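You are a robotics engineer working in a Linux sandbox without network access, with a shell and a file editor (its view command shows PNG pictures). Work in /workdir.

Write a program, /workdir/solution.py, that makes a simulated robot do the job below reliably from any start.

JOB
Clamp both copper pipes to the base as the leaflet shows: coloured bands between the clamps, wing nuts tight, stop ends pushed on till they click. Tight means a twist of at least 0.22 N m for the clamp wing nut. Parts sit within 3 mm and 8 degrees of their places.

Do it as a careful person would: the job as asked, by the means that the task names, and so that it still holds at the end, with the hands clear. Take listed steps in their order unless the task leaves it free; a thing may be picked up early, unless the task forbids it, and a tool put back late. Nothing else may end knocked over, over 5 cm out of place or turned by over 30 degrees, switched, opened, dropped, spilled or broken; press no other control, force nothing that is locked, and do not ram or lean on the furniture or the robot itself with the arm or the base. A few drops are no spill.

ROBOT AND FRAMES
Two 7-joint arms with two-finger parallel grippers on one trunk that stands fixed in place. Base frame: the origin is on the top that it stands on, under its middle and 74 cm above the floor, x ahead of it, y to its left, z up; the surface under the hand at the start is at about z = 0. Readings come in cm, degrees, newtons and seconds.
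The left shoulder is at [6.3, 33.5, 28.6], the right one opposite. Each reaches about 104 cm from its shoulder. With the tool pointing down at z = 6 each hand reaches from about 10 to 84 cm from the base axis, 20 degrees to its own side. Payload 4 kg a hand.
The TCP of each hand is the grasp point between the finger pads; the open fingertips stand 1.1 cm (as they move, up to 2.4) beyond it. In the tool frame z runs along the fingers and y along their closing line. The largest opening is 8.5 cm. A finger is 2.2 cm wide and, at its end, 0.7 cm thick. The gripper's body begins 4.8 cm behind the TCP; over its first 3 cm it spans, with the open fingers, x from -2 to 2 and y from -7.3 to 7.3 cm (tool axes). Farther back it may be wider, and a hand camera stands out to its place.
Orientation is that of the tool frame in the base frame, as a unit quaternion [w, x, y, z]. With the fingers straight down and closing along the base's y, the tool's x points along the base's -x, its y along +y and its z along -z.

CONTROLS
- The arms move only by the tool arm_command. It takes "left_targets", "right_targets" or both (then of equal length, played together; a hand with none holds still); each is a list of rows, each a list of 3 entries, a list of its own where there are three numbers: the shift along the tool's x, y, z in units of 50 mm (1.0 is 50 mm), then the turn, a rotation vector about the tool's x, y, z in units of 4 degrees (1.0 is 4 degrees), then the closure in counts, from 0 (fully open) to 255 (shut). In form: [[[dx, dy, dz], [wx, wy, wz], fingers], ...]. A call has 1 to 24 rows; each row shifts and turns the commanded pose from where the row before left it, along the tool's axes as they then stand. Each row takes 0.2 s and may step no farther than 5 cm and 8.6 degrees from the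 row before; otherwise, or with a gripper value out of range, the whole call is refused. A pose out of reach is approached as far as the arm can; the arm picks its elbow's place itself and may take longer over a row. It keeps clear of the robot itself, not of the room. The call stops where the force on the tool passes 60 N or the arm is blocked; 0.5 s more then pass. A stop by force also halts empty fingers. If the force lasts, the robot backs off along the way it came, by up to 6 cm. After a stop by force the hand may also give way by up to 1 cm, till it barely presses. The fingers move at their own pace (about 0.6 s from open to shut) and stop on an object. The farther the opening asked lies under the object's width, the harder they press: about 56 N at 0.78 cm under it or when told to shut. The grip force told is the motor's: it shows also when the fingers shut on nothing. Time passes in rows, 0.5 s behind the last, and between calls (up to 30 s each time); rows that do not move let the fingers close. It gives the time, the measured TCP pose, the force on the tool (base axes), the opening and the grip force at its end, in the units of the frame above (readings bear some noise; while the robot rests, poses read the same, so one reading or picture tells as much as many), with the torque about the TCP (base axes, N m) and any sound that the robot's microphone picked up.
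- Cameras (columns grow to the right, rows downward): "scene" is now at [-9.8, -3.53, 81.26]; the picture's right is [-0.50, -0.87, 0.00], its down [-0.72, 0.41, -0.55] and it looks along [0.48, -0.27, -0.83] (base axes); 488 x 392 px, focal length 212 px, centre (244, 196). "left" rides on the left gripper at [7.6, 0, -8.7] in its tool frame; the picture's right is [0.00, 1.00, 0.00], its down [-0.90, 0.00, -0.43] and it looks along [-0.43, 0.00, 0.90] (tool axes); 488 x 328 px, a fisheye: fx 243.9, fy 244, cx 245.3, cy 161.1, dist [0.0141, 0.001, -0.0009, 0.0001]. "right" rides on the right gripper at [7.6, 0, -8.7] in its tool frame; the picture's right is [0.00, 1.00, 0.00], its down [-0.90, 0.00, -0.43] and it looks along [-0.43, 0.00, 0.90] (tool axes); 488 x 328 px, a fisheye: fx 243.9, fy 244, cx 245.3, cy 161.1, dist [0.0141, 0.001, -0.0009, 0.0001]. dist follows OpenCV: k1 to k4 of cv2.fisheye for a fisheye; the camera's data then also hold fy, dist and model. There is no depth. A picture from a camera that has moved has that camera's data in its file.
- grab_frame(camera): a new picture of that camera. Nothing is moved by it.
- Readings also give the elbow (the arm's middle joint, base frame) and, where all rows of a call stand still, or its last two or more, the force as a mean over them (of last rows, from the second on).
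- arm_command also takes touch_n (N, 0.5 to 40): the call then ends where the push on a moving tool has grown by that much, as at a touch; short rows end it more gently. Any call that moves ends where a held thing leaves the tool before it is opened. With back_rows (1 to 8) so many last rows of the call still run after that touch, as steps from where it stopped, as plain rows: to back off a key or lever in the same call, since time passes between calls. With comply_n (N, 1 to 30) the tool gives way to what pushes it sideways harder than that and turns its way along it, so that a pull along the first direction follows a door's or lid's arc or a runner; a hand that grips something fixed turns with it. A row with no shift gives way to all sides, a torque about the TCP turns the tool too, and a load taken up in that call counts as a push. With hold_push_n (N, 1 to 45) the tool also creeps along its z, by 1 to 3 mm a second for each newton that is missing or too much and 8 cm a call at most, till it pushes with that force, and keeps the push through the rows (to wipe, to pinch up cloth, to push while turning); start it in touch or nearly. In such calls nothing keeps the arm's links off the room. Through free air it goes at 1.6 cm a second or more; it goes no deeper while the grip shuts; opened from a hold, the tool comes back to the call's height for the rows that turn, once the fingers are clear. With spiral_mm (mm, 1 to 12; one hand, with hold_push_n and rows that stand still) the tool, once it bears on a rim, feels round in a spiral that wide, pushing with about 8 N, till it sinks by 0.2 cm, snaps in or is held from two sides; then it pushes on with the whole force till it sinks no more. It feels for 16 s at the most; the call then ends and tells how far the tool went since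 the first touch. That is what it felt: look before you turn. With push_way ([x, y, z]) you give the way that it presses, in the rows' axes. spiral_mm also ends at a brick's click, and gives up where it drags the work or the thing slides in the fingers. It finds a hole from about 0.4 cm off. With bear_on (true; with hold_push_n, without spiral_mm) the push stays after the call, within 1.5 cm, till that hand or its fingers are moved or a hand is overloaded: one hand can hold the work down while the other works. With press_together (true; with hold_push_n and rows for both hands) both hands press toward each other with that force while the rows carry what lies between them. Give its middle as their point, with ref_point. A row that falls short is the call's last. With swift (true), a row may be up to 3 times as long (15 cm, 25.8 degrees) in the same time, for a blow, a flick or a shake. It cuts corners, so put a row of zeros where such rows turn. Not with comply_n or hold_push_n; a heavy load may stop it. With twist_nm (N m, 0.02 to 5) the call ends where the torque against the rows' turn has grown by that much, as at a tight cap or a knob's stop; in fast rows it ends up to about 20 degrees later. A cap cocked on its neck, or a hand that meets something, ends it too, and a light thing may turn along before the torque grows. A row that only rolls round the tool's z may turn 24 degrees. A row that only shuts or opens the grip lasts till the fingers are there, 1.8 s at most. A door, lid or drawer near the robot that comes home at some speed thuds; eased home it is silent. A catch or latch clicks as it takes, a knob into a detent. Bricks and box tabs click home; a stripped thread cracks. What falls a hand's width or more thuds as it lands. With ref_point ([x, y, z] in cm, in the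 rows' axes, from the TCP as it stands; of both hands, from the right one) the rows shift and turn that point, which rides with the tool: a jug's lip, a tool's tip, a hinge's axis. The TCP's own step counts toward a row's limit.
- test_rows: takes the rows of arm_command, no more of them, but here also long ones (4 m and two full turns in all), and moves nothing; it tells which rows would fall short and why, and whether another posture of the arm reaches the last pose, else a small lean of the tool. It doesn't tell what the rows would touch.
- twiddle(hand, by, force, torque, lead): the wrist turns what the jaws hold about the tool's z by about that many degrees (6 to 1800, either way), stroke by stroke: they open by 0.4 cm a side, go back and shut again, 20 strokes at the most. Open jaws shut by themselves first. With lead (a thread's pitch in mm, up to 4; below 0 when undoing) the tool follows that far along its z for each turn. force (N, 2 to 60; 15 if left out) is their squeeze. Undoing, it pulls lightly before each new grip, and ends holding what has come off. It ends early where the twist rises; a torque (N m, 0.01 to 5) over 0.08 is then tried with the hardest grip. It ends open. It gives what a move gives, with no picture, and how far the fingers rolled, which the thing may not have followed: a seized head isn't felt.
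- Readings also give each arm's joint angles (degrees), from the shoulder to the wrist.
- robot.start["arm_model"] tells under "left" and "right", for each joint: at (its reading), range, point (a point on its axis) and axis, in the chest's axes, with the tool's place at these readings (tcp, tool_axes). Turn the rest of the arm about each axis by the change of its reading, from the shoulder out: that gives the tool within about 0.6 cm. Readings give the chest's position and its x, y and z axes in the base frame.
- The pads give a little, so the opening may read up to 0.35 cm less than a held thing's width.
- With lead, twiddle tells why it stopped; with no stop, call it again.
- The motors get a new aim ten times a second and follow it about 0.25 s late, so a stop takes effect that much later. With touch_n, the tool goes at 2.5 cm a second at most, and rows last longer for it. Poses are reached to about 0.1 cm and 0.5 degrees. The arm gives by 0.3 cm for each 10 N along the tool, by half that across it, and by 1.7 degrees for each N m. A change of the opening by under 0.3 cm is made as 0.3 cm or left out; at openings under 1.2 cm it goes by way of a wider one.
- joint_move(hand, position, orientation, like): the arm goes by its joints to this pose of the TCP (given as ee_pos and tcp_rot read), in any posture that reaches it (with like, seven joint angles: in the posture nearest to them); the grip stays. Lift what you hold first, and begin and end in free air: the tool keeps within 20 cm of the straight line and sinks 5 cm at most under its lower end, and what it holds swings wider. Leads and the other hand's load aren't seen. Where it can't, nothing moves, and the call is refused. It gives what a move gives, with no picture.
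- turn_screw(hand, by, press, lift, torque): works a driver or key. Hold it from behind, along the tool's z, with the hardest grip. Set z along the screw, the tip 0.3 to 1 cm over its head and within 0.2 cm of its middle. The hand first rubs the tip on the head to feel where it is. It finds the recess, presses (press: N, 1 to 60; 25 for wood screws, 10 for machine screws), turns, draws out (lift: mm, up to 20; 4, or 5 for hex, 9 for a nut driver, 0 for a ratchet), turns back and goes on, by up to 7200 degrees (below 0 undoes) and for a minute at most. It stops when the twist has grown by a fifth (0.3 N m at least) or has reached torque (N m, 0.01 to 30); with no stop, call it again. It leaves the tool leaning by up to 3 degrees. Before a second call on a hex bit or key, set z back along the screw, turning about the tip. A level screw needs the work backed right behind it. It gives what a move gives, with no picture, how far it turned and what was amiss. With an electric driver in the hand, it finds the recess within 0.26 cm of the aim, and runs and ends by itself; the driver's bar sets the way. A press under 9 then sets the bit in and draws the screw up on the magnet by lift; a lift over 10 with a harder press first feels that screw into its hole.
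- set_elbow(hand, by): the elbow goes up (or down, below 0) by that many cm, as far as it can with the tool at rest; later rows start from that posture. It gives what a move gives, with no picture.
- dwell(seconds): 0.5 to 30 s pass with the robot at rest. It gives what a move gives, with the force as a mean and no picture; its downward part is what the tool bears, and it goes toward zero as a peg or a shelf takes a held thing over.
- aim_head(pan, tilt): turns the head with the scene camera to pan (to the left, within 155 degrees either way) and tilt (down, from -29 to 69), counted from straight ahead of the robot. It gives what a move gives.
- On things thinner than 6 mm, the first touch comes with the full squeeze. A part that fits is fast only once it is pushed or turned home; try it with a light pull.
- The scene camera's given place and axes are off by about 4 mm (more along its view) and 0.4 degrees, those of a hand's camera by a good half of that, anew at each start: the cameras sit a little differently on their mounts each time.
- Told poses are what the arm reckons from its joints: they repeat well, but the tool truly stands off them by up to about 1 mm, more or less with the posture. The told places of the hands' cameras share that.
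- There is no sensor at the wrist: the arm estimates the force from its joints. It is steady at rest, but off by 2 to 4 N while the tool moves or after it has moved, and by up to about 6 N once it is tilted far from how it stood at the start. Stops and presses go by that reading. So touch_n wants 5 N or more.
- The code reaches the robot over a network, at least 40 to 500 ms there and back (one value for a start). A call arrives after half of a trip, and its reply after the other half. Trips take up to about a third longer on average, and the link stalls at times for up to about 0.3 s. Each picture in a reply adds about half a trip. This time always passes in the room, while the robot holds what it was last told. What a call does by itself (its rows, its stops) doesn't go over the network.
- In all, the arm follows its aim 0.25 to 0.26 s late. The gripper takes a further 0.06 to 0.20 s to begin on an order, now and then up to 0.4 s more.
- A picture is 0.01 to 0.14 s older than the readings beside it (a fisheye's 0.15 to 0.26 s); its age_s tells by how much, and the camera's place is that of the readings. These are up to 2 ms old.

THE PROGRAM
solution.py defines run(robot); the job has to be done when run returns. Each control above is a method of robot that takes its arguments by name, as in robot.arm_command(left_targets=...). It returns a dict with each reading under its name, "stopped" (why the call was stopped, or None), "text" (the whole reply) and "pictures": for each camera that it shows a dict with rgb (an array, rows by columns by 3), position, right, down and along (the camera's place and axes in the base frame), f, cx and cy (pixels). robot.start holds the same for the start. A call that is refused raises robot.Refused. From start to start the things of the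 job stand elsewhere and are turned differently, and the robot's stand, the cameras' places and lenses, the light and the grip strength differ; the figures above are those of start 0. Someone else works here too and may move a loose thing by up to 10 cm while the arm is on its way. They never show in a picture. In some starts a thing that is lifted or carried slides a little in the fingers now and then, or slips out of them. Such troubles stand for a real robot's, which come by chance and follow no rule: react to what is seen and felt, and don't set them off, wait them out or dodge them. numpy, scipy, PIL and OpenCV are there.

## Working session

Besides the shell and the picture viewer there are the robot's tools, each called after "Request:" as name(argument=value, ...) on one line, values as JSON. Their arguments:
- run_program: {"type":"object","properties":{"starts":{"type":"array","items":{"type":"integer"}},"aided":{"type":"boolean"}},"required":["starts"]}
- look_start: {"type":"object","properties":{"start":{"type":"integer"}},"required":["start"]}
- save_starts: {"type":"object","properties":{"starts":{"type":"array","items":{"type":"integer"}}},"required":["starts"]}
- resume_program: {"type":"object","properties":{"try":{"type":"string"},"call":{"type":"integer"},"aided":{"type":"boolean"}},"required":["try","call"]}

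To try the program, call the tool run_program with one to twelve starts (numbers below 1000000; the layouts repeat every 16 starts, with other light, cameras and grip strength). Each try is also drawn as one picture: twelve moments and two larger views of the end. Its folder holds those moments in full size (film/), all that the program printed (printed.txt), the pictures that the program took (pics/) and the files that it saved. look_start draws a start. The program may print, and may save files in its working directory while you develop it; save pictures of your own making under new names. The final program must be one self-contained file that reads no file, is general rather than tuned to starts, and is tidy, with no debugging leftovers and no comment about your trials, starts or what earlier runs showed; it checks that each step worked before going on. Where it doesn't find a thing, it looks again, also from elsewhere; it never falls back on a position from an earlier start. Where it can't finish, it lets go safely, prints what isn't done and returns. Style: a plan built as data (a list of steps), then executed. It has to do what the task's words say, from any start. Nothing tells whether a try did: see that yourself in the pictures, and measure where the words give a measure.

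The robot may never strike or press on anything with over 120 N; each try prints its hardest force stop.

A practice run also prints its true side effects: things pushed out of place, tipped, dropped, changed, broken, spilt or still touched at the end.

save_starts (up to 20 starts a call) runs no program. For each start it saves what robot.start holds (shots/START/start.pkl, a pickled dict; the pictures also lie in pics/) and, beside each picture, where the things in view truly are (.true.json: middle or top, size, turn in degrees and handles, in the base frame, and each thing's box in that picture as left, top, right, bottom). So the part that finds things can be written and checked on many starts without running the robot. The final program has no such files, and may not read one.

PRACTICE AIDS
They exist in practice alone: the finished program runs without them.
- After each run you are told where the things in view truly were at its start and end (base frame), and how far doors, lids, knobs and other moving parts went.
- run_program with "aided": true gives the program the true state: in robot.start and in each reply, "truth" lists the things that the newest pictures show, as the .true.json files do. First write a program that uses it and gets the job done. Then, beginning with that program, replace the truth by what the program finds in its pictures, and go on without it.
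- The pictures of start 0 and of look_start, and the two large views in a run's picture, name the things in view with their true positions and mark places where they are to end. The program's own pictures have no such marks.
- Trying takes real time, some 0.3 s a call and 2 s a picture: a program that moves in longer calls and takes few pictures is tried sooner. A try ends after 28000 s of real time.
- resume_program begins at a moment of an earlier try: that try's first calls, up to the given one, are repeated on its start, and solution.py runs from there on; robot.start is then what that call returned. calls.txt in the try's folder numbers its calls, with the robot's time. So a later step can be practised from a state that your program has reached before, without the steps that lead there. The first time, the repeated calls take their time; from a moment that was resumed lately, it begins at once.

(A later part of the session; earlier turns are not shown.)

```bash
cd /workdir; cat src/a_geometry.py src/b_shapes.py
```

```text
"""Clamp two copper pipes to their base as the leaflet shows.

The hand cameras find the parts and measure them against shape models. The job is a
list of steps (make_plan); each step fetches a part, fits it and checks the result.
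Lengths are in cm, angles in degrees, forces in N; poses are 4 x 4 matrices.
"""
import contextlib
import itertools
from dataclasses import dataclass

import cv2
import numpy as np
from scipy import ndimage
from scipy.spatial import ConvexHull, Delaunay, cKDTree
from scipy.spatial.distance import cdist
from scipy.spatial.transform import Rotation


# ---------------------------------------------------------------- geometry

X, Y, Z = np.eye(3)
inv = np.linalg.inv


def length(vectors):
    return np.linalg.norm(vectors, axis=-1)


def unit(vectors):
    vectors = np.asarray(vectors, float)
    return vectors / (length(vectors)[..., None] + 1e-12)


def wrap(angle, period=360.0):
    return (angle + period / 2) % period - period / 2


def pose(shift=(0, 0, 0), turn=(0, 0, 0)):
    """The pose with this shift and rotation vector (or a stack of such poses)."""
    rotation = Rotation.from_rotvec(np.radians(turn)).as_matrix()
    result = np.zeros(np.broadcast_shapes(np.shape(shift), np.shape(turn))[:-1] + (4, 4))
    result[..., :3, :3], result[..., :3, 3], result[..., 3, 3] = rotation, shift, 1
    return result


def turned(x=0.0, y=0.0, z=0.0):
    return pose(turn=(x, y, z))


def raised(frame, height):
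    return pose(Z * height) @ frame


def turn_of(frame):
    return np.degrees(Rotation.from_matrix(frame[..., :3, :3]).as_rotvec())


def levelled(frame):
    """The level pose on the table under this one."""
    return pose(frame[:3, 3] * (1, 1, 0), Z * np.degrees(np.arctan2(frame[1, 0], frame[0, 0])))


def apply(frame, points):
    return points @ np.swapaxes(frame[..., :3, :3], -1, -2) + frame[..., None, :3, 3]


def apart(first, second):
    """Distance and angle between two poses."""
    return length(first[..., :3, 3] - second[..., :3, 3]), length(turn_of(inv(first) @ second))


def grid(*axes):
    return np.array(list(itertools.product(*axes)), float)


DOWN, REVERSED = turned(y=180), turned(z=180)


# ---------------------------------------------------------------- shapes of the things

WOOD, GREY, GREEN, RED, BLUE, COPPER, BRASS, DARK = range(8)


class Convex:
    """The hull of outlines (corners, height) stacked along an axis. `axes` names their two axes, then that one."""

    numbers = itertools.count(1)

    def __init__(self, layers, tone, axes='xyz'):
        corners = np.array([(*corner, height) for outline, height in layers for corner in outline])
        planes = np.unique(ConvexHull(corners).equations.round(5), axis=0)
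        faces = np.array([next(self.numbers) for _ in planes])
        if len(layers[0][0]) > 8:
            sides = np.abs(planes[:, 2]) < 0.9
            faces[sides] = faces[sides][0]
        order = [axes.index(axis) for axis in 'xyz']
        self.corners, self.normals, self.offsets = corners[:, order], planes[:, order], planes[:, 3]
        self.faces = faces * 8 + tone

    def span(self, origin, rays):
        """Nearness (1 / distance) and face where each ray enters, and where it leaves."""
        gap = self.normals @ origin + self.offsets
        scaled = -self.normals / np.where(np.abs(gap) < 1e-6, -1e-6, gap)[:, None]
        outside, rows = gap >= 1e-6, np.arange(len(rays))
        if not outside.any():
            return np.zeros((4, len(rays)), int)
        front, rear = rays @ scaled[outside].T, rays @ scaled[~outside].T
        first, last = front.argmin(1), rear.argmax(1)
        return front[rows, first], self.faces[outside][first], rear[rows, last], self.faces[~outside][last]


def prism(outline, low, high, tone, axes='xyz'):
    return Convex([(outline, low), (outline, high)], tone, axes)


def circle(radius, centre=(0, 0), sides=20):
    angles = (np.arange(sides) + 0.5) * 2 * np.pi / sides
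    return np.stack([np.cos(angles), np.sin(angles)], 1) * radius / np.cos(np.pi / sides) + centre


def block(x, y, low, high, tone):
    return prism(grid((-x, x), (-y, y)), low, high, tone)


class Shape:
    """A union of solids, each a convex body followed by those that are cut out of it."""

    def __init__(self, *solids):
        self.solids = solids
        self.corners = np.vstack([solid[0].corners for solid in solids])
        self.low, self.high = self.corners.min(0), self.corners.max(0)

    def cast(self, origin, rays):
        """Nearness and face of the first hit of each ray; both are 0 for a miss."""
        nearness, faces = np.zeros(len(rays)), np.zeros(len(rays), int)
        for body, *cuts in self.solids:
            near, face, far, _ = body.span(origin, rays)
            rows = np.flatnonzero(near > np.maximum(far, 0))
            near, face = near[rows], face[rows]
            for enter, _, leave, wall in [cut.span(origin, rays[rows]) for cut in cuts] * 2:
                hollow = (enter >= near) & (near > leave)
                near, face = np.where(hollow, leave, near), np.where(hollow, wall, face)
            hit = near > np.maximum(far[rows], nearness[rows])
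            nearness[rows[hit]], faces[rows[hit]] = near[hit], face[hit]
        return nearness, faces


STUD_Y, STUD_TOP, BASE_TOP = 6.0, 5.6, 0.8
GROOVE_X, PIPE_Z = 1.8, 2.62
BARE_END, BRASS_END = 16.5, 12.1


def arrow(side, tone):
    shaft = grid((4.51, 4.99), (-2.4, 7.5))
    head = np.array([(3.95, -2.4), (5.55, -2.4), (4.75, -7.45)])
    return [[prism(side * outline, BASE_TOP - 0.01, BASE_TOP + 0.004, tone)] for outline in (shaft, head)]


def wing(side):
    outline = np.array([(0.7, 0.15), (1.15, 0.25), (1.9, 1.05), (1.95, 1.85), (1.55, 2.2), (1.1, 1.95), (0.65, 0.9)])
    return [prism(outline * (side, 1), -0.15, 0.15, GREY, 'yzx')]


def pipe_shape(band):
    """The origin is the middle of the band; x runs to the bare end."""
    pieces = [(1.1, 3, BARE_END, COPPER), (1.12, -3, 3, band), (1.1, -9.9, -3, COPPER),
              (1.38, -10.8, -9.9, BRASS), (1.25, -BRASS_END, -10.8, BRASS)]
    return Shape(*[[prism(circle(radius), low, high, tone, 'yzx')] for radius, low, high, tone in pieces])


BASE_SHAPE = Shape([block(5.74, 9.93, 0, BASE_TOP, GREY)], *arrow(1, BLUE), *arrow(-1, RED),
                   *[[prism(circle(0.4, (0, y)), BASE_TOP, STUD_TOP, GREY)] for y in (-STUD_Y, STUD_Y)])
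SHELL_SHAPE = Shape([block(1.5, 3.35, -0.9, 0.9, GREEN), prism(circle(0.475), -1, 1, DARK),
                     *[prism(circle(1.13, (y, 0.95)), -2, 2, GREEN, 'yzx') for y in (-GROOVE_X, GROOVE_X)]])
PLATE_SHAPE = Shape([block(1.5, 3.75, -0.5, 0.5, GREY), block(2, 3.45, -1, 0.2, GREY), prism(circle(0.5), -1, 1, GREY)])
NUT_SHAPE = Shape([Convex([(circle(0.8), 0), (circle(0.7), 1)], GREY), prism(circle(0.43), -1, 2, GREY)], wing(1), wing(-1))
SOCKET = [Convex([(circle(r, sides=8), x) for r, x in layers], GREY, 'yzx')
          for layers in (((1.29, -1.6), (1.06, -1.28)), ((1.06, -1.6), (1.06, 0.8)))]
CAP_SHAPE = Shape([Convex([(circle(r, sides=8), x) for r, x in ((1.55, -1.4), (1.55, 1.2), (1.33, 1.4))], GREY, 'yzx'), *SOCKET],
                  [prism(circle(1.5), -1.5, -1.4, GREY, 'yzx'), *SOCKET])

COLUMNS = ((4.9, (6, 33), 34), (4.9, (6, -33), 34), (5.6, (0, 0), 9))
TRUNK_SHAPE = Shape(*[[prism(circle(radius, centre), 0, height, GREY)] for radius, centre, height in COLUMNS],
                    [prism(grid((-6, 8), (-3, 3)), 6, 13, DARK)])


def tip_reach(opening):
    """How far the fingertips stand beyond the TCP."""
    return float(np.interp(opening, (0, 1.8, 3.5, 5.2, 7.0, 8.5), (2.43, 2.43, 2.33, 2.05, 1.6, 1.1)))


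def gripper_shape(opening):
    """What the gripper hides from its own camera, in the tool frame."""
    y, z = opening / 2, tip_reach(opening) - 0.15
    finger = np.array([(y - 0.03, z), (y + 0.85, z), (y + 1.6, z - 3.4), (y - 0.03, z - 4)])
    links = np.array([(y, z - 4.1), (y + 3.3, z - 4.4), (4.2 + y / 2, -8), (0.6, -8)])
    return Shape([block(2.6, 4.2, -12, -5.9, DARK)],
                 *[[prism(outline * (side, 1), -half, half, DARK, 'yzx')]
                   for outline, half in ((finger, 1.1), (links, 1.9)) for side in (-1, 1)])


# ---------------------------------------------------------------- kinds of parts

@dataclass(eq=False)
class Grasp:
    """A tool pose in a part's frame and the width between the fingers."""
    tool: np.ndarray
    width: float
    penalty: float
    final: bool


def grasps(rest, width, centre, depth, leans=(0, -15, 15, -30, 30, -45, 45), floor=0.2, final=30, penalty=0):
    """Grasps from above, closing along y, on a part that lies on the table at the pose `rest`.

    The fingertips reach `depth` past `centre` but stay `floor` over the table. Up to a lean of
    `final` degrees the part can be fitted with them.
    """
    found = []
    for lean, half_turn in itertools.product(leans, (0, 180)):
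        tool = pose(centre) @ turned(y=lean) @ DOWN @ turned(z=half_turn)
        reach = min(depth, (centre[2] - floor - abs(tool[2, 0])) / -tool[2, 2])
        tool = inv(rest) @ tool @ pose(Z * (reach - tip_reach(width)))
        found.append(Grasp(tool, width, penalty + 0.8 * abs(lean), abs(lean) <= final))
    return found


@dataclass(eq=False)
class Kind:
    """How a kind of part looks, lies on the table and is held.

    `tipping` lists further poses in which it may be let go, each with the rest that it then tips into.
    """
    name: str
    shape: Shape
    tone: int
    area: tuple
    rests: list
    symmetries: list
    grasps: list
    tipping: tuple = ()


@dataclass(eq=False)
class Part:
    kind: Kind
    pose: np.ndarray
    score: float = 1.0

    @property
    def centre(self):
        return self.pose[:3, 3]

    @property
    def corners(self):
        return apply(self.pose, self.kind.shape.corners)

    def nearest_rest(self):
        """The way to lie on the table that takes the least turning."""
        ups = [(self.pose @ symmetry)[2, :3] for symmetry in self.kind.symmetries]
        return min(self.kind.rests[::-1], key=lambda rest: length(rest[2, :3] - ups).min())

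    def spheres(self):
        """A row of spheres (x, y, z, radius) that hold the part."""
        low, high = self.kind.shape.low, self.kind.shape.high
        along = np.eye(3)[np.argmax(high - low)] * (high - low)
        centres = (low + high) / 2 + np.linspace(-0.45, 0.45, int(length(along) / 2.5) + 1)[:, None] * along
        return [(*centre, length(high - low - along) / 2) for centre in apply(self.pose, centres)]


def lying(shape, *turns):
    """Poses in which the shape, turned by each of these rotation vectors, stands on the table."""
    return [raised(frame, -apply(frame, shape.corners)[:, 2].min()) for frame in pose(turn=turns)]


HALF_TURN = [np.eye(4), REVERSED]


def slab_kind(name, shape, tone, area):
    """Shells and plates: held by their ends, or by their sides to be moved or turned over."""
    rests = lying(shape, (0, 0, 0), (0, 180, 0), (0, 90, 0))
    width, span, _ = shape.high - shape.low
    holds = []
    for rest in rests:
        holds += grasps(rest, span, rest[:3, 3], 0.55)
    for rest in rests[:2]:
        holds += grasps(turned(z=90) @ rest, width, rest[:3, 3], 0.4, (0, -25, 25), final=-1, penalty=10)
    return Kind(name, shape, tone, area, rests, HALF_TURN, holds)


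def pipe_kind(name, band):
    rests = [pose(Z * 1.9), pose(Z * 1.2)]
    return Kind(name, pipe_shape(band), band, (5, 22), rests, [np.eye(4)], grasps(rests[0], 2.2, Z * 1.9, 0.55, (0, -15, 15)))


def nut_kind():
    """A nut that lies on its side is stood up first: taken at a lean by the fingers' corners and turned."""
    upright, fallen, leaning = lying(NUT_SHAPE, (0, 0, 0), (0, 113, 0), (0, 20, 0))
    wings = apply(fallen, np.array([[0, 0, 1.45]]))[0]
    holds = grasps(upright, 3.9, Z * 1.45, 0.95, (0, -15, 15), final=0)
    holds += grasps(fallen, 3.9, wings, 0.4, (0, -15, 15), floor=0.1, final=-1)
    holds += grasps(fallen, 3.9, wings + (-0.56, 0, 0.47), 0.3, (40,), floor=0.12, final=-1)
    return Kind('wing nut', NUT_SHAPE, GREY, (1.2, 9), [upright, fallen], HALF_TURN, holds, ((leaning, upright),))


def cap_kind():
    rests = lying(CAP_SHAPE, (0, 0, 0), (0, 90, 0), (0, -90, 0))
    holds = [hold for rest in rests for hold in grasps(rest, 3.05, rest[:3, 3], 1.0, final=15)]
    return Kind('stop end', CAP_SHAPE, GREY, (6, 19), rests, [turned(x=45 * i) for i in range(8)], holds)


BASE = Kind('base', BASE_SHAPE, GREY, (170, 330), [np.eye(4)], [np.eye(4)], [])
SHELL = slab_kind('clamp shell', SHELL_SHAPE, GREEN, (7, 34))
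PLATE = slab_kind('cover plate', PLATE_SHAPE, GREY, (4, 36))
RED_PIPE, BLUE_PIPE = pipe_kind('red pipe', RED), pipe_kind('blue pipe', BLUE)
PIPES = (RED_PIPE, BLUE_PIPE)
NUT, CAP = nut_kind(), cap_kind()
LOOSE_KINDS = (SHELL, PLATE, RED_PIPE, BLUE_PIPE, NUT, CAP)
```

```bash
cd /workdir; cat src/e_arm.py src/f_bench.py
```

```text
# ---------------------------------------------------------------- arms and their room

class Mishap(Exception):
    """Something did not go as planned; the step may be tried again."""


class Refusal(Mishap):
    """The robot would not do as told."""


class Setback(Mishap):
    """What the step before has done did not last."""


class Chain:
    """An arm's kinematics, for stacks of postures."""

    def __init__(self, model, chest):
        self.zero = np.array(model['at'], float)
        self.low, self.high = np.array(model['range'], float).T
        self.points = np.array(model['point']) + chest
        self.axes = unit(model['axis'])
        self.skews = np.array([np.cross(np.eye(3), axis) for axis in self.axes])
        self.tool = pose(np.array(model['tcp']) + chest, turn_of(np.transpose(model['tool_axes'])))
        self.spin = np.sign(self.axes[6] @ self.tool[:3, 2])

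    def forward(self, postures):
        """The joints' points and axes and the tool's pose."""
        angles = np.radians(np.atleast_2d(postures) - self.zero)[:, :, None, None]
        frame = np.tile(np.eye(4), (len(angles), 1, 1))
        points, axes = np.empty((2, len(angles), 7, 3))
        for i, skew in enumerate(self.skews):
            rotation = frame[:, :3, :3]
            points[:, i], axes[:, i] = rotation @ self.points[i] + frame[:, :3, 3], rotation @ self.axes[i]
            rotation = rotation @ (np.eye(3) + np.sin(angles[:, i]) * skew + (1 - np.cos(angles[:, i])) * (skew @ skew))
            frame[:, :3, :3], frame[:, :3, 3] = rotation, points[:, i] - rotation @ self.points[i]
        return points, axes, frame @ self.tool

    def solve(self, goals, postures, swing=1.0, rounds=8):
        """Postures near the given ones that reach the goals, and which of them do."""
        postures = np.array(postures, float)
        weights = np.array([1, 1, swing, 1, 1, 1, 1])[:, None]
        for _ in range(rounds):
            points, axes, tools = self.forward(postures)
            error = np.hstack([(goals[:, :3, 3] - tools[:, :3, 3]) / 30, np.radians(turn_of(goals @ inv(tools)))])
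            rates = np.concatenate([np.cross(axes, tools[:, None, :3, 3] - points) / 30, axes], 2)
            damping = (1e-5 + 0.05 * length(error) ** 2)[:, None, None] * np.eye(6)
            matrix = np.swapaxes(rates, 1, 2) @ (rates * weights) + damping
            postures += np.degrees((rates * weights) @ np.linalg.solve(matrix, error[..., None]))[..., 0]
        return postures, length(error) < 2e-3

    def postures(self, goals):
        """Elbow-up postures for the goals, each with the index of its goal."""
        seeds = grid(range(len(goals)), (0, -25, 25, -50, 50, -80, 80), (-60, 60))
        index, swing, roll = seeds[:, 0].astype(int), seeds[:, 1], seeds[:, 2]
        goals = goals[index]
        wrist = goals[:, :3, 3] - length(self.tool[:3, 3] - self.points[5]) * goals[:, :3, 2] - self.points[1]
        postures = np.tile([0.0, 35, 0, 100, 0, 50, 0], (len(goals), 1))
        postures[:, 0] = np.sign(self.axes[0, 2]) * np.degrees(np.arctan2(wrist[:, 1], wrist[:, 0])) + swing / 2
        postures[:, 2], postures[:, 4] = swing, roll
        rest = inv(self.forward(postures)[2]) @ goals
        postures[:, 6] = self.spin * np.degrees(np.arctan2(rest[:, 1, 0] - rest[:, 0, 1], rest[:, 0, 0] + rest[:, 1, 1]))
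        postures, reached = self.solve(goals, postures, swing=0.02, rounds=22)
        flipped = postures * (1, 1, 1, 1, 1, -1, 1) + (0, 0, 0, 0, 180, 0, 180)
        postures, index = wrap(np.vstack([postures, flipped])), np.tile(index, 2)
        keep = np.flatnonzero(np.tile(reached, 2) & (self.margin(postures) > 3))
        keep = keep[np.unique(np.c_[index, postures[:, (2, 5)] // 12][keep], axis=0, return_index=True)[1]]
        return postures[keep], index[keep]

    def margin(self, postures):
        return np.minimum(postures - self.low, self.high - postures).min(-1)

    def spheres(self, postures, openings, load=()):
        """Centres and radii of spheres round the hand, its load, the forearm and (the last four) the upper arm."""
        hand = [(0, 0, -8.8, 4), (0, 0, -12, 4.2), (7.8, 0, -9.8, 2.4), (-4.6, 0, -13.5, 2.8),
                (5.5, -2.8, -15.5, 2.8), (5.5, 2.8, -15.5, 2.8), (0, 0, -17, 5), (0, 0, -23, 5)]
        for opening, side in itertools.product(openings, (-1, 1)):
            y, z = opening / 2, tip_reach(opening)
            hand += [(x, side * (y + 0.38), z - back, 0.4) for x in (-0.6, 0.6) for back in (0.4, 1.5, 2.6)]
            hand += [(0, side * (y + 1.4), z - 5, 1.6), (0, side * (2.3 + 0.7 * y), -5.4, 2.4)]
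        hand = np.array(hand + list(load))
        points, _, tools = self.forward(postures)
        blend = np.array([[0, 0, 0, 1], [0, 1 / 3, 0, 2 / 3], [0, 2 / 3, 0, 1 / 3], [0, 1, 0, 0],
                          [0.2, 0.8, 0, 0], [0.4, 0.6, 0, 0], [0.58, 0.42, 0, 0]])
        centres = np.concatenate([apply(tools, hand[:, :3]), blend @ points[:, (1, 3, 4, 5)]], 1)
        return centres, np.r_[hand[:, 3], 6.2, 5.5, 5.5, 7, 6, 5.5, 5.5]


MAP = np.stack(np.meshgrid(np.arange(-20.0, 100), np.arange(-110.0, 111), [0.0], indexing='ij'), -1)[:, :, 0]
BULKY_HEIGHT = 7.0


def cell_of(points):
    cells = np.clip(np.round(points[..., :2] - MAP[0, 0, :2]), 0, np.subtract(MAP.shape[:2], 1)).astype(int)
    return cells[..., 0], cells[..., 1]


def box(frame, low, high):
    low, high = np.array(low, float), np.array(high, float)
    return frame @ pose((low + high) / 2), (high - low) / 2


class Room:
    """What an arm has to keep clear of: boxes (pose, half size), bulky things on a map and the other arm's spheres."""

    def __init__(self, boxes, bulky, other):
        self.boxes = [(frame[None, :3, 3], inv(frame), half) for frame, half in boxes]
        self.to_bulky = ndimage.distance_transform_edt(~bulky) - 0.5
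        self.other = other

    def gaps(self, centres):
        """How far each point is from the nearest thing."""
        points = centres.reshape(-1, 3)
        gaps = np.hypot(self.to_bulky[cell_of(points)], np.maximum(points[:, 2] - BULKY_HEIGHT, 0))
        gaps = np.minimum(gaps, (cdist(self.other[0], points) - self.other[1][:, None]).min(0) - 2)
        for middle, into, half in self.boxes:
            near = np.flatnonzero(cdist(middle, points)[0] < length(half) + 10)
            beyond = np.abs(apply(into, points[near])) - half
            gaps[near] = np.minimum(gaps[near], length(np.maximum(beyond, 0)) + np.minimum(beyond.max(1), 0))
        return gaps.reshape(centres.shape[:-1])

    def way_out(self, part):
        """The shortest slide over the table (as a pose) that takes a part out from under whatever hangs over it."""
        shape, steps = part.kind.shape, np.arange(-8, 9)
        points = apply(part.pose, grid(*np.linspace(shape.low, shape.high, 5).T))
        shaft = np.vstack([points * (1, 1, 0) + Z * (points[:, 2].max() + rise) for rise in range(11)])
        for shift in sorted(grid(steps, steps, [0]), key=length):
            if self.gaps(shaft + shift).min() > (0.7 if shift.any() else 0.1):
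                return pose(shift + 0.15 * Z * shift.any())
        return np.eye(4)

    def clearance(self, centres, radii):
        """The smallest gap for each posture's spheres."""
        gaps = self.gaps(centres)
        own = length(centres[:, :-7, None] - centres[:, None, -3:]) - radii[-3:] - 1
        gaps[:, :-7] = np.minimum(gaps[:, :-7], own.min(-1))
        return (gaps - radii).min(1)


class Link:
    """The robot with its newest readings and what it has heard."""

    def __init__(self, robot):
        self.robot = robot
        self.readings = dict(robot.start)
        self.heard = ''

    def call(self, control, **arguments):
        try:
            reply = getattr(self.robot, control)(**arguments)
        except self.robot.Refused as refusal:
            raise Refusal(str(refusal))
        self.readings.update(reply)
        self.heard += str(reply.get('heard') or '')
        return reply


class Arm:
    """One arm with its gripper and camera.

    `held` is the part in its fingers, posed in the tool frame, and `origin` where it lay.
    `shunned` lists poses at which the arm has failed.
    """

    def __init__(self, link, name):
        self.link, self.name = link, name
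        self.chain = Chain(link.readings['arm_model'][name], np.array(link.readings['chest position']))
        self.side = np.sign(self.chain.points[0, 1])
        self.mount = np.eye(4)
        self.closure = 0
        self.held = self.grasp = self.origin = None
        self.lost = False
        self.shunned = []

    def read(self, what):
        return np.array(self.link.readings[f'{self.name}_{what}'], float)

    @property
    def tool(self):
        rotation = Rotation.from_quat(np.roll(self.read('tcp_rot'), -1))
        return pose(self.read('ee_pos'), np.degrees(rotation.as_rotvec()))

    @property
    def joints(self):
        return self.read('joint angles')

    @property
    def opening(self):
        return float(self.read('opening'))

    @property
    def twist(self):
        """The torque on the tool about the vertical."""
        return float(self.read('ft_torque')[2])

    def send(self, control, guarded=False, **arguments):
        """Give an order. Returns the reply; an unforeseen stop or a lost load is a mishap."""
        reply = self.link.call(control, **arguments)
        reason = reply.get('stopped')
        dropped = 'left the tool' in str(reason)
        self.lost |= dropped
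        if dropped or (reason and not guarded):
            raise Mishap(reason)
        return reply

    def fail(self, goal, reason):
        self.shunned.append(goal)
        raise Mishap(reason)

    def play(self, steps, **guards):
        """Play steps (shift, turn) in the tool's axes, 0.2 s each. Returns the last reply."""
        rows = [[list(np.divide(shift, 5.0)), list(np.divide(turn, 4.0)), self.closure] for shift, turn in steps]
        for first in range(0, len(rows), 24):
            reply = self.send('arm_command', bool(guards), **{f'{self.name}_targets': rows[first:first + 24]}, **guards)
            if reply.get('stopped'):
                break
        return reply

    def move(self, goal, pace=2.5, rest=0, **guards):
        """Move the tool straight to the goal, `pace` cm a step at most."""
        change = inv(self.tool) @ goal
        shift, turn = change[:3, 3], turn_of(change)
        count = int(max(length(shift) / pace, length(turn) / 7)) + 1
        steps = [(shift @ pose(turn=turn * i / count)[:3, :3] / count, turn / count) for i in range(count)]
        return self.play(steps + [(0 * X, 0 * X)] * rest, **guards)

    def touch(self, goal, force, pace=0.4):
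        """Move toward the goal till something is touched. Tells whether something was."""
        return bool(self.move(goal, pace, touch_n=force).get('stopped'))

    def settle(self, goal, tolerance=0.04):
        """Move to the goal and correct what is left over."""
        for _ in range(5):
            self.move(goal, rest=2)
            distance, angle = apart(self.tool, goal)
            if distance < tolerance and angle < 0.6:
                return
        if distance > 0.3 or angle > 2:
            self.fail(goal, 'the arm falls short of its aim')

    def roll(self, angle, pace, advance=0.0, **guards):
        """Turn the tool about its axis, `pace` degrees a step at most, and advance it along that axis."""
        count = int(np.ceil(abs(angle) / pace))
        return self.play([(Z * advance / count, Z * angle / count)] * count, **guards)

    def lift_elbow(self, height):
        """Bring an elbow that has sunk back up to this height."""
        if height - self.read('elbow')[2] > 4:
            self.send('set_elbow', True, hand=self.name, by=float(height - self.read('elbow')[2]))

    def grip(self, opening):
        self.closure = int(np.clip(round((8.5 - opening) * 30), 0, 255))
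        self.play([(0 * X, 0 * X)])

    def wait(self, seconds):
        self.link.call('dwell', seconds=seconds)

    def look(self):
        self.wait(0.6)
        picture = self.link.call('grab_frame', camera=self.name)['pictures'][self.name]
        return View(picture, self.tool, self.opening, self.mount)

    def ease(self, ways, room, openings, roll=0.0):
        """For each way (a pose to travel to, then poses to move through): its cost and the posture to begin with.

        `roll` is a turn about the tool's axis for which the wrist has to have room at the end.
        """
        chain = self.chain
        ways, copies = np.unique(np.round(ways, 5) + 0.0, axis=0, return_inverse=True)
        first, index = chain.postures(ways[:, 0])
        cost = (np.abs(first) @ (0, 0, 0.3, 0, 0.2, 0, 0.05) + 0.15 * np.abs(first - self.joints).max(1)
                + 40 * (first[:, 5] < 0) + 20 * np.maximum(0, np.abs(first[:, 0]) - 95))
        for goal in self.shunned:
            distance, angle = apart(ways.reshape(-1, 4, 4), goal)
            cost += 400 * ((distance < 3) & (angle < 10)).reshape(len(ways), -1).any(1)[index]
        postures, strain = first.copy(), np.zeros(len(first))
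        for goals in np.swapaxes(ways, 0, 1):
            rows = np.flatnonzero(np.isfinite(strain))
            if not len(rows):
                break
            postures[rows], reached = chain.solve(goals[index[rows]], postures[rows], rounds=5)
            now = postures[rows]
            margin = np.minimum(chain.margin(now), np.abs(now[:, (3, 5)]).min(1) - 5)
            margin = np.minimum(margin, chain.margin(now + chain.spin * roll * np.eye(7)[6]))
            gap = room.clearance(*chain.spheres(now, openings))
            extra = 4 * np.maximum(0, 18 - margin) + 2000 * np.maximum(0, -gap)
            strain[rows] = np.maximum(strain[rows], np.where(reached & (margin > 3) & (gap > -0.4), extra, np.inf))
        costs, best = np.full(len(ways), np.inf), np.zeros((len(ways), 7))
        for row in np.argsort(-(cost + strain)):
            costs[index[row]], best[index[row]] = cost[row] + strain[row], first[row]
        return costs[copies.ravel()], best[copies.ravel()]

    def path(self, goal, room):
        """Postures from the present one to the goal, straight lines between which keep clear of the room.

        Routes grow from both ends toward the same random postures till two of them meet.
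        """
        start, chance = self.joints, np.random.default_rng(0)
        load = self.held.spheres() if self.held else ()

        def gaps(postures):
            return room.clearance(*self.chain.spheres(postures, [self.opening], load))

        def advance(here, there):
            """The last free posture on the line from here to there."""
            line = np.linspace(here, there, int(np.abs(there - here).max() // 3) + 3)
            near_ends = ends + cdist(line, [start, goal], 'chebyshev') / 25
            free = (self.chain.margin(line) > 0) & (gaps(line) > np.minimum(2.0, near_ends.min(1) - 0.6))
            return line[np.argmin([*free[1:], False])]

        def shortened(route):
            far = next(i for i in range(len(route) - 1, 0, -1) if i == 1 or (advance(route[0], route[i]) == route[i]).all())
            return [route[0], route[-1]] if far == len(route) - 1 else [route[0], *shortened(route[far:])]

        ends = gaps(np.array([start, goal]))
        trees = [[start]], [[goal]]
        for size in np.linspace(0, 1, 1500) ** 0.4:
            via = start + chance.random() * (goal - start) + size * chance.normal((0, -15, 0, 0, 0, 0, 0), (30, 22, 15, 30, 22, 38, 60))
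            for tree in trees:
                route = tree[np.argmin(length([route[-1] for route in tree] - via))]
                tree.append([*route, advance(route[-1], via)])
            if (trees[0][-1][-1] == trees[1][-1][-1]).all():
                return shortened(trees[0][-1] + trees[1][-1][-2::-1])
        self.fail(self.chain.forward(goal)[2][0], 'no free way for the arm')

    def travel(self, goal, posture, room):
        """Go through free air to the goal, in the given posture."""
        if np.abs(posture - self.joints).max() < 6:
            self.move(goal)
            return
        route = self.path(posture, room)
        stops = [stop for a, b in zip(route, route[1:])
                 for stop in np.linspace(a, b, int(np.abs(b - a)[:6].max() / 45) + 2)[1:]]
        for stop, tool in zip(stops, [*self.chain.forward(stops)[2][:-1], goal]):
            self.swing(tool, stop)

    def swing(self, goal, posture):
        orientation = np.roll(Rotation.from_matrix(goal[:3, :3]).as_quat(), 1)
        try:
            self.send('joint_move', hand=self.name, position=goal[:3, 3].tolist(), orientation=orientation.tolist(),
                      like=posture.tolist())
        except Refusal as refusal:
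            if np.abs(posture - self.joints).max() < 12:
                self.fail(goal, str(refusal))
            middle = (posture + self.joints) / 2
            self.swing(self.chain.forward(middle)[2][0], middle)
            self.swing(goal, posture)


# ---------------------------------------------------------------- what is known of the bench

FIXED = (0, 1)
SITE = np.array([5.0, 21.5])
SURE = 0.62


class Bench:
    """The base with the parts fitted to it (posed in its frame) and the loose parts.

    `bare` maps where the table was seen free, `field` where it is sure to be: among the things that lay on it.
    """

    def __init__(self):
        self.base = None
        self.fitted = []
        self.loose = []
        self.bare = np.zeros(MAP.shape[:2], bool)
        self.field = np.zeros(MAP.shape[:2], bool)
        self.fixtures = [box(np.eye(4), (-300, -300, -50), (300, 300, 0)), box(np.eye(4), (-4, -3, 6), (8, 3, 12.5)),
                         box(pose((-1, 0, 10), (0, -7, 0)), (-3.5, -3.5, 0), (3.5, 3.5, 80))]
        self.fixtures += [box(pose((*centre, 0), Z * angle), (-r - 1, -r / 2, 0), (r + 1, r / 2, height + 2))
                          for r, centre, height in COLUMNS for angle in (0, 45, 90, 135)]

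    def assembly(self, but=None):
        """The base and what is on it, as (shape, pose)."""
        return [(BASE_SHAPE, self.base)] + [(part.kind.shape, self.base @ part.pose) for part in self.fitted if part is not but]

    def in_stock(self, kind):
        return [part for part in self.loose if part.kind is kind and part.score > SURE]

    def within(self, points, half_size):
        """Whether the points lie over a rectangle about the base's middle."""
        return (np.abs(apply(inv(self.base), points)[..., :2]) < half_size).all(-1)

    def bulky(self):
        taken = ~self.bare
        if self.base is not None:
            taken &= ~self.within(MAP, (7.5, 11.5))
        return ndimage.binary_opening(taken, np.ones((7, 7)))

    def boxes(self, but=None, assembly=True):
        def around(part, frame):
            return box(frame @ part.pose, part.kind.shape.low - 0.2, part.kind.shape.high + 0.2)

        boxes = self.fixtures + [around(part, np.eye(4)) for part in self.loose if part is not but and part.score > SURE]
        if assembly and self.base is not None:
            boxes += [box(self.base, (-5.9, -10.1, 0), (5.9, 10.1, BASE_TOP))]
            boxes += [box(self.base, (-0.5, y - 0.5, 0), (0.5, y + 0.5, STUD_TOP)) for y in (-STUD_Y, STUD_Y)]
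            boxes += [around(part, self.base) for part in self.fitted]
        return boxes

    def note_fixtures(self):
        """Add the pipes' holders and the leaflet, which leans back behind the base, to what is kept clear of."""
        self.fixtures += [box(levelled(part.pose), (-5.5, -2.4, 0), (10, 2.4, 1.1))
                          for part in self.loose if part.kind in PIPES and part.score > SURE]
        things = [Part(BASE, self.base)] + [part for part in self.loose if part.score > 0.8]
        self.field = Delaunay(np.vstack([part.corners[:, :2] for part in things])).find_simplex(MAP[..., :2]) >= 0
        x, y = self.base[:2, 3]
        behind = self.bulky() & (MAP[..., 0] > x + 10) & (np.abs(MAP[..., 1] - y) < 11)
        columns = np.flatnonzero(behind.any(0))
        if len(columns) > 10:
            edge = MAP[behind.argmax(0)[columns], columns]
            slope, front = np.polyfit(edge[:, 1] - y, edge[:, 0], 1)
            foot = pose((front - 1, y, 0), Z * -np.degrees(np.arctan(slope)))
            self.fixtures.append(box(foot @ turned(y=35), (0, -33, 0), (20, 33, 34)))
            self.bare |= (np.abs(apply(inv(foot), MAP)[..., :2] - (3, 0)) < (3, 33)).all(-1)

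    def notice(self, view, near, within):
        """Bring the map, and the list of loose parts within a distance of a place, up to date from a view."""
        finder = Finder(view, [(TRUNK_SHAPE, np.eye(4))] + self.assembly())

        def look_up(image, points):
            pixels = np.clip(np.round(view.project(points)).astype(int), 0, view.size - 1)
            return image[pixels[..., 1], pixels[..., 0]]

        wood = finder.seen & ~grown(finder.tones != WOOD, 1)
        self.bare |= look_up(wood, MAP) & (length(MAP - view.camera[:3, 3]) < 1.8 * view.camera[2, 3])
        self.loose = [part for part in self.loose if length(part.centre[:2] - near[:2]) > within
                      or look_up(wood, (part.corners + part.corners.mean(0)) / 2).mean() < 0.8]
        found = finder.parts(LOOSE_KINDS, near, within)
        for part in found:
            rivals = [old for old in self.loose if length(old.corners.mean(0)[:2] - part.corners.mean(0)[:2]) < 2.4]
            if all(part.score > old.score - 0.05 for old in rivals):
                self.loose = [old for old in self.loose if old not in rivals] + [part]
        return found

    def measure_base(self, view, others=()):
        others = [*others, *self.assembly()[1:]]
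        spread = (0.3, 0.3, 0.1, 0, 0, 2)
        near = [(0.6, 0.15)] * 2 + [FIXED] * 3 + [(3, 1)]
        wide = [(12, 0.6)] * 2 + [FIXED] * 3 + [(24, 4)]
        level = levelled(self.base)
        base, support = track(view, BASE_SHAPE, level, near, spread, others)
        if support < 0.7:
            base = track(view, BASE_SHAPE, level, wide, spread, others)[0]
            base, support = track(view, BASE_SHAPE, base, near, spread, others)
        if support < 0.7:
            raise Mishap('the base is not seen where it was')
        self.base = base

    def free_spots(self, part, shoulder):
        """Places on the bare table, clear of the job's site and handy for an arm, the best first."""
        taken = (~self.bare & (length(MAP - part.centre) > 4)) | self.within(MAP, SITE + (2, 1))
        for other in self.loose:
            if other is not part:
                taken[cell_of(np.array(other.spheres()))] = True
        room = ndimage.distance_transform_edt(~taken)
        size = length(part.corners - part.centre).max()
        cost = (np.abs(length(MAP[..., :2] - shoulder[:2]) - 42) + 0.2 * length(MAP - self.base[:3, 3])
                - 3 * np.minimum(room, size + 7))
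        cost[(room < size + 3) | ~self.field] = np.inf
        spots = []
        while len(spots) < 2 and np.isfinite(cost.min()):
            spots.append(MAP[np.unravel_index(cost.argmin(), cost.shape)])
            cost[length(MAP - spots[-1]) < 12] = np.inf
        return spots
```

```bash
cd /workdir; cat src/g_handle.py
```

```text
# ---------------------------------------------------------------- fetching and carrying parts

FACING_BACK = turned(x=180)
CARRY_HEIGHT = 10.0


@dataclass
class Move:
    """One pick and place: the part's pose as it is taken, and as it is let go.

    `way_out` is a slide before it is lifted. `rest` is the pose that it comes to on the table in the end,
    or None if it goes to its place on the base.
    """
    arm: Arm
    grasp: Grasp
    start: np.ndarray
    posture: np.ndarray
    way_out: np.ndarray
    end: np.ndarray
    rest: np.ndarray = None


def gape(width):
    """The opening with which a thing of this width is approached and left."""
    return min(8.5, width + 1.4)


def viewpoint(tool):
    """Where the hand looks at a part from before it takes it."""
    return tool @ pose((1.5, 0, -8))


def overhead(tool, kind, frame):
    """The tool's pose when the part that it holds at `frame` has been lifted to the height for carrying."""
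    return raised(tool, CARRY_HEIGHT - apply(frame, kind.shape.corners)[:, 2].min())


class Handler:
    """Moves the arms about the bench, finds parts and brings them to where they can be fitted."""

    def __init__(self, robot):
        self.link = Link(robot)
        self.arms = [Arm(self.link, name) for name in ('left', 'right')]
        self.bench = Bench()
        self.missing = []
        self.parking = {}
        for arm in self.arms:
            tool = pose((28, 62 * arm.side, 30)) @ FACING_BACK
            postures = arm.chain.postures(tool[None])[0]
            self.parking[arm] = tool, postures[np.abs(postures[:, (2, 4)]).sum(1).argmin()]

    def other(self, arm):
        return self.arms[1 - self.arms.index(arm)]

    def room(self, arm, parked=False, **choice):
        """The arm's room, with the other arm as it stands or as it will when parked."""
        other = self.other(arm)
        centres, radii = other.chain.spheres(self.parking[other][1] if parked else other.joints, [8.5])
        return Room(self.bench.boxes(**choice), self.bench.bulky(), (centres[0], radii))

    def park(self, arm):
        if length(arm.tool[:3, 3] - self.parking[arm][0][:3, 3]) > 3:
            arm.travel(*self.parking[arm], self.room(arm))

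    def go(self, arm, ways, opening=None, roll=0.0, bias=0.0):
        """Travel to the beginning of the easiest of the ways; returns its index."""
        costs, postures = arm.ease(ways, self.room(arm, assembly=False), [opening or arm.opening], roll)
        best = np.argmin(costs + bias)
        if np.isinf(costs[best]):
            raise Mishap(f'a place is out of reach of the {arm.name} arm')
        arm.travel(ways[best][0], postures[best], self.room(arm))
        return best

    def handiest(self, ways):
        """The arm that does best on these ways, with the other one parked."""
        arm = min(self.arms, key=lambda arm: arm.ease(ways, self.room(arm, True, assembly=False), [8.5])[0].min()
                  + 0.5 * length(ways[0][0][:3, 3] - arm.chain.points[1]))
        self.park(self.other(arm))
        return arm

    # ---- looking

    def survey(self, arm, round_):
        """Views of one arm's half of the bench; each round takes them from elsewhere."""
        self.park(self.other(arm))
        arm.grip(8.5)
        stations = ((22, 60), (27, 36), (25, 12), (45, 12), (45, 36), (42, 60))
        shift, height, heading = (((0, 0), 30, 0), ((5, -10), 22, 90), ((2, 8), 24, -90))[round_]
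        for x, y in np.add(stations, shift):
            try:
                self.go(arm, [[pose((x, y * arm.side, height), Z * heading * arm.side) @ FACING_BACK]])
            except Mishap:
                continue
            yield arm.look()

    def take_in(self, view):
        return self.bench.notice(view, view.on_level(view.centre - (0, 50), 0), 0.75 * view.camera[2, 3])

    def calibrate(self, arm):
        """Find how the hand's camera sits, from views of the base between which only the wrist rolls."""
        self.park(self.other(arm))
        self.go(arm, [[pose(self.bench.base[:3, 3] + 15 * Z) @ FACING_BACK]])
        tool, posture, views = arm.tool, arm.joints, []
        for roll in np.array([110, 0, -110]) * (1 if posture[6] > 0 else -1):
            arm.swing(tool @ turned(z=arm.chain.spin * (roll - posture[6])), np.r_[posture[:6], roll])
            views.append(arm.look())
        self.bench.measure_base(views[1])
        base = self.bench.base
        for reaches in ((10, 7, 4), (3, 2, 1.5), (1.5, 1.5)):
            base = levelled(base)
            outlines = [Outline(view, BASE_SHAPE, base) for view in views]
            change = fit(outlines, base, (1, 1, 0, 0.5, 0.5, 3, 0.3, 0.3, 1, 0.5, 0.5, 0.1), reaches=reaches)
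            base, mount = nudged(base, change), inv(views[0].told) @ views[0].camera @ pose(change[6:9], change[9:])
            for view in views:
                view.camera = view.told @ mount
        if min(outline.support(base) for outline in outlines) < 0.7:
            raise Mishap('the views of the base do not agree')
        arm.mount, self.bench.base = mount, base

    def look_around(self):
        """Find the base, set the cameras right by it and list the loose parts."""
        for round_ in range(3):
            views = [(arm, view) for arm in self.arms for view in self.survey(arm, round_)]
            bases = [base for _, view in views for base in Finder(view).parts([BASE], view.camera[:3, 3], 45)]
            if any(base.score > 0.75 for base in bases):
                break
        else:
            raise Mishap('the base is not to be found')
        self.bench = Bench()
        self.bench.base = max(bases, key=lambda base: base.score).pose
        for arm in self.arms[::-1]:
            self.calibrate(arm)
        for arm, view in views:
            view.camera = view.told @ arm.mount
            self.take_in(view)
        self.bench.note_fixtures()

    def views_of(self, place, distance=20):
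        """Views of a place on the table from three sides."""
        for heading in (0, 120, -120):
            ways = [[pose((*place[:2], 0), Z * (heading + change)) @ FACING_BACK @ turned(y=lean) @ pose((-3, 0, -distance))]
                    for change in (0, 30, -30) for lean in (0, 25, -25)]
            try:
                arm = self.handiest(ways)
                arm.grip(8.5)
                self.go(arm, ways)
            except Mishap:
                continue
            yield arm.look()

    def search(self, kind, views):
        """Take in the views till one more part of this kind is known. Tells whether one is."""
        known = len(self.bench.in_stock(kind))
        for view in views:
            self.take_in(view)
            if len(self.bench.in_stock(kind)) > known:
                return True
        return False

    def find_missing(self):
        while self.missing:
            part = self.missing.pop()
            self.search(part.kind, self.views_of(part.centre))

    # ---- planning

    def holds(self, kind, frames, way, but, step=None):
        """Cost and posture of holding a part at each of the frames, by arm and grasp.

        `way` makes the tool's poses from its pose at the part and the part's.
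        """
        costs = np.full((len(frames), 2, len(kind.grasps)), np.inf)
        postures = np.zeros(costs.shape + (7,))
        rooms = [self.room(arm, True, but=but, assembly=step is None) for arm in self.arms]
        for width in {grasp.width for grasp in kind.grasps}:
            pairs = [(f, g) for f, frame in enumerate(frames) for g, grasp in enumerate(kind.grasps)
                     if grasp.width == width and (grasp.final or not step)
                     and frame[2] @ grasp.tool[:, 2] < -0.55 and abs(frame[2] @ grasp.tool[:, 1]) < 0.35]
            if not pairs:
                continue
            tools = np.array([frames[f] @ kind.grasps[g].tool for f, g in pairs])
            ways = [way(tool, frames[f]) for tool, (f, _) in zip(tools, pairs)]
            f, g = np.transpose(pairs)
            for a, (arm, room) in enumerate(zip(self.arms, rooms)):
                cost, postures[f, a, g] = arm.ease(ways, room, (width, gape(width)), step.roll if step else 0)
                costs[f, a, g] = cost + 0.5 * length(tools[:, :3, 3] - arm.chain.points[1])
                if step:
                    costs[f, a, g] += step.penalty(arm, tools, self.bench.base)
        return costs, postures

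    def plan(self, part, step=None, staged=True):
        """The first move that brings the part toward the step's place (without a step: to a free spot), and its cost."""
        kind = part.kind

        def taking(frames, out=np.eye(4)):
            frames = [frame @ symmetry for frame in frames for symmetry in kind.symmetries]
            costs, postures = self.holds(kind, frames, lambda tool, at: [viewpoint(tool), tool, overhead(out @ tool, kind, at)], part)
            return (costs + [grasp.penalty for grasp in kind.grasps]).reshape(-1, len(kind.symmetries), *costs.shape[1:]), postures

        def first_move(ends, rests, remaining):
            total = start[0][:, None] + remaining[None]
            s, e, a, g = np.unravel_index(total.argmin(), total.shape)
            frame = part.pose @ kind.symmetries[s]
            return Move(self.arms[a], kind.grasps[g], frame, postures[s, a, g], way_out, ends[e], rests[e]), total.min()

        way_out = self.room(self.arms[0], True, but=part).way_out(part)
        start, postures = taking([part.pose], way_out)
        if np.isinf(start.min()):
            return None, np.inf
        places, placing = [], np.zeros((0,) + start.shape[2:])
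        best = None, np.inf
        if step:
            places = [self.bench.base @ place for place in step.places]
            placing = self.holds(kind, places, lambda tool, at: step.way(tool, at, self.bench.base), part, step)[0]
            best = first_move(places, [None] * len(places), placing)
            if best[1] < 300 or not staged:
                return best

        stances = [(rest, rest) for rest in (kind.rests if step else [part.nearest_rest()])] + list(kind.tipping)
        arms = sorted(self.arms, key=lambda arm: start[0, :, self.arms.index(arm)].min())
        spots = [self.bench.free_spots(part, arm.chain.points[1]) for arm in arms]
        for spot in [spot for pair in itertools.zip_longest(*spots) for spot in pair if spot is not None]:
            stages = [(pose(spot, Z * heading) @ stance, pose(spot, Z * heading) @ rest)
                      for heading in range(0, 360, 45) for stance, rest in stances]
            ends, rests = zip(*stages)
            leaving = self.holds(kind, ends, lambda tool, at: [overhead(tool, kind, at), tool], part)[0] + 150
            remaining = leaving
            if step:
                retaking, remaining = taking(rests)[0].min(1), leaving + np.inf
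                for _ in range(3):
                    onward = np.concatenate([placing, remaining]).min(0)
                    remaining = leaving + (retaking + onward).min((1, 2), keepdims=True)
            best = min(best, first_move(ends, rests, remaining), key=lambda pair: pair[1])
            if np.isfinite(best[1]):
                break
        return best

    def choose(self, step):
        """The loose part that is best for the step."""
        bench, kind = self.bench, step.kind
        self.find_missing()
        if not bench.in_stock(kind):
            doubtful = sorted((part for part in bench.loose if part.kind is kind), key=lambda part: -part.score)[:3]
            views = [self.views_of(part.centre) for part in doubtful] + [self.survey(arm, i) for i in range(3) for arm in self.arms]
            if not self.search(kind, itertools.chain(*views)):
                raise Mishap(f'no {kind.name} is to be found')
        up = (bench.base @ step.places[0])[2, :3]

        def cost(part):
            direct = self.plan(part, step, staged=False)[1]
            return (min(direct, 400 + 100 * length(part.pose[2, :3] - up)) + 2000 * max(0, 0.75 - part.score)
                    - 60 * bench.within(part.corners, SITE).any())

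        parts = bench.in_stock(kind)
        return min(parts, key=cost) if len(parts) > 1 else parts[0]

    # ---- moving parts

    def inspect(self, arm, part):
        """Look at a part from close by; returns it as it is now. If its tones don't show it well, its edges may."""
        bench, view = self.bench, arm.look()
        bench.loose = [other for other in bench.loose if other is not part]
        found = [new for new in bench.notice(view, part.centre, 14) if new.kind is part.kind and new.score > SURE - 0.1]
        if not any(new.score > 0.7 and length(new.centre - part.centre) < 1.5 for new in found):
            ranges = [(0.9, 0.15)] * 2 + [FIXED] * 3 + [(9, 3)]
            frame, support = track(view, part.kind.shape, part.pose, ranges, ON_TABLE, bench.assembly(), np.eye(4))
            found = [Part(part.kind, frame, 0.7)] if support > 0.85 else found
        if not found:
            self.missing.append(part)
            arm.fail(arm.tool, f'the {part.kind.name} is not seen where it was')
        new = min(found, key=lambda new: length(new.centre - part.centre))
        if part.kind is CAP and not facing(view, new.pose) and new.pose[:3, 0] @ part.pose[:3, 0] < 0:
            new.pose = new.pose @ REVERSED
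        bench.loose = [other for other in bench.loose if length(other.centre - new.centre) > 1.5] + [new]
        return new

    def approach(self, move):
        arm = move.arm
        self.park(self.other(arm))
        arm.grip(gape(move.grasp.width))
        arm.travel(viewpoint(move.start @ move.grasp.tool), move.posture, self.room(arm))

    def nudge(self, part):
        """Push a part that the fingers cannot get round to where it is easier to take."""
        spheres, ways, ends = np.array(part.spheres()), [], []
        height = tip_reach(0) + (1.1 if part.corners[:, 2].max() > 1.6 else 0.3)
        for heading, half_turn, far in grid(range(0, 360, 20), (0, 180), (5, 12)):
            frame = pose(spheres[:, :3].mean(0) * (1, 1, 0), Z * heading)
            across, along, _ = apply(inv(frame), spheres[:, :3]).T
            behind = (along - spheres[:, 3])[np.abs(across) < 3].min() - 0.7
            tool = frame @ pose((0, behind, height), Z * half_turn) @ DOWN
            ways.append([raised(tool, 8), *pose(np.outer((0, far / 2, far), frame[:3, 1])) @ tool])
            ends.append(pose((far - 1) * frame[:3, 1]) @ part.pose)
        places = np.array(ends)[:, :3, 3]
        taking = self.holds(part.kind, ends, lambda tool, at: [viewpoint(tool), tool], part)[0].min((1, 2))
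        taking = np.where(self.bench.bare[cell_of(places)], taking + 10 * length(places - part.centre), np.inf)
        pushing, postures = zip(*[arm.ease(ways, self.room(arm, True, but=part), [0]) for arm in self.arms])
        total = pushing + taking
        if np.isinf(total.min()):
            part.score = min(part.score, SURE + 0.01)
            raise Mishap(f'the {part.kind.name} cannot be taken as it lies')
        a, best = np.unravel_index(total.argmin(), total.shape)
        arm, (above, first, _, last) = self.arms[a], ways[best]
        self.park(self.other(arm))
        arm.grip(0)
        arm.travel(above, postures[a][best], self.room(arm))
        if arm.touch(first, 8):
            arm.fail(first, f'the fingers find no room behind the {part.kind.name}')
        arm.touch(last, 12)
        arm.move(raised(arm.tool, 8))
        part.pose = ends[best]

    def take(self, part, step=None):
        """Take a loose part and lift it. Returns the move for which it was taken."""
        for attempt in range(6):
            move, cost = self.plan(part, step)
            if np.isinf(cost):
                if attempt:
                    self.nudge(part)
                ways = [[pose(part.centre + 13 * Z, Z * heading) @ turned(y=lean) @ DOWN]
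                        for heading in range(0, 360, 45) for lean in (0, 25)]
                arm = self.handiest(ways)
                arm.grip(8.5)
                self.go(arm, ways)
                part = self.inspect(arm, part)
                continue
            self.approach(move)
            part = self.inspect(move.arm, part)
            for frame in part.pose @ np.array(part.kind.symmetries):
                if np.less(apart(frame, move.start), (0.8, 8)).all():
                    self.grab(move.arm, part, frame, move.grasp)
                    if move.way_out[2, 3]:
                        move.arm.move(move.way_out @ move.arm.tool, pace=0.7)
                    else:
                        move.arm.origin = frame
                    self.lift(move.arm)
                    return move
        raise Mishap(f'the {part.kind.name} looks different each time')

    def grab(self, arm, part, frame, grasp):
        tool = frame @ grasp.tool
        arm.move(tool @ pose(Z * -3.5))
        if arm.touch(tool, 12, pace=0.5):
            arm.fail(tool, f'the fingers met something on their way to the {part.kind.name}')
        arm.settle(tool, 0.07)
        arm.grip(grasp.width - 0.9)
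        if not -0.45 < arm.opening - grasp.width < 0.25:
            arm.fail(tool, f'the fingers did not close on the {part.kind.name} as they should')
        arm.held, arm.grasp, arm.origin, arm.lost = Part(part.kind, inv(arm.tool) @ frame), grasp, None, False
        self.bench.loose = [other for other in self.bench.loose if other is not part]

    def lift(self, arm):
        arm.move(overhead(arm.tool, arm.held.kind, arm.tool @ arm.held.pose))

    def measure_held(self, arm, view):
        """Find how the part sits in the fingers now. It counts as having slid only if that fits clearly better."""
        shape, frame = arm.held.kind.shape, view.tool @ arm.held.pose
        sight = inv(view.tool)[:3, :3] @ (frame - view.camera)[:3, 3]
        sight_axes = view.tool @ turned(y=np.degrees(np.arctan2(sight[0], sight[2])))
        steady = track(view, shape, frame, [FIXED] * 6, (0.2, 0.1, 0, 0, 0, 1), axes=sight_axes)
        if arm.held.kind is CAP and facing(view, steady[0]) < 0:
            arm.held.pose, arm.origin = arm.held.pose @ REVERSED, None
            raise Mishap('the stop end is held the wrong way round')
        ranges = [(2.4 if arm.held.kind in PIPES else 1.0, 0.12), (0.2, 0.1), (1.0, 0.12), FIXED, (20, 4), FIXED]
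        slid = track(view, shape, frame, ranges, (0.2, 0.1, 0.2, 1, 3, 1), axes=view.tool)
        frame, support = slid if slid[1] > steady[1] + 0.07 else steady
        if support < 0.5:
            raise Mishap(f'the {arm.held.kind.name} is not seen in the fingers as it should be')
        arm.held.pose = inv(view.tool) @ frame

    def set_down(self, arm, ends, rests):
        """Put the held part on the table at the easiest of these poses."""
        kind, width = arm.held.kind, arm.grasp.width
        tools = [end @ inv(arm.held.pose) for end in ends]
        best = self.go(arm, [[overhead(tool, kind, end), raised(tool, 0.5)] for tool, end in zip(tools, ends)], gape(width))
        arm.move(raised(tools[best], 2))
        if not arm.touch(raised(tools[best], -0.8), 6, pace=0.25):
            self.bench.field &= length(MAP - ends[best][:3, 3]) > 10
            raise Mishap(f'there is nothing under the {kind.name} to put it on')
        self.let_go(arm, gape(width))
        self.bench.loose.append(Part(kind, rests[best], 0.7))
        return self.bench.loose[-1]

    def let_go(self, arm, opening):
        arm.held = None
        arm.grip(opening)
        arm.move(raised(arm.tool, 8))

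    def put_back(self, arm):
        """Put the held part back where it lay, or else on a free spot."""
        part = Part(arm.held.kind, arm.tool @ arm.held.pose)
        elsewhere = [pose(spot, Z * heading) @ part.nearest_rest()
                     for spot in self.bench.free_spots(part, arm.chain.points[1]) for heading in range(0, 360, 30)]
        for ends in ([] if arm.origin is None else [arm.origin], elsewhere):
            if arm.held and ends:
                with contextlib.suppress(Mishap):
                    self.set_down(arm, ends, ends)
        if arm.held:
            arm.touch(raised(arm.tool, -arm.tool[2, 3]), 6)
            self.give_up(arm)

    def give_up(self, arm):
        """Leave the held part where it is; it will be looked for later."""
        self.missing.append(Part(arm.held.kind, arm.tool @ arm.held.pose))
        self.let_go(arm, gape(arm.grasp.width))

    def recover(self):
        """After a mishap: lift the hands clear and put down what they still hold."""
        for arm in self.arms:
            if arm.held and (arm.lost or arm.opening < arm.grasp.width - 0.6):
                self.missing.append(Part(arm.held.kind, arm.tool @ arm.held.pose))
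                arm.held = None
            with contextlib.suppress(Mishap):
                if not arm.held and arm.tool[2, 3] < 12:
                    arm.grip(min(8.5, arm.opening + 1.2))
                high = raised(arm.tool, max(0.1, 14 - arm.tool[2, 3]))
                if arm.touch(high, 9 if arm.held else 25, pace=0.25) and arm.held:
                    self.give_up(arm)
                arm.lift_elbow(55)
        for arm in self.arms:
            if arm.held:
                with contextlib.suppress(Mishap):
                    self.put_back(arm)
```

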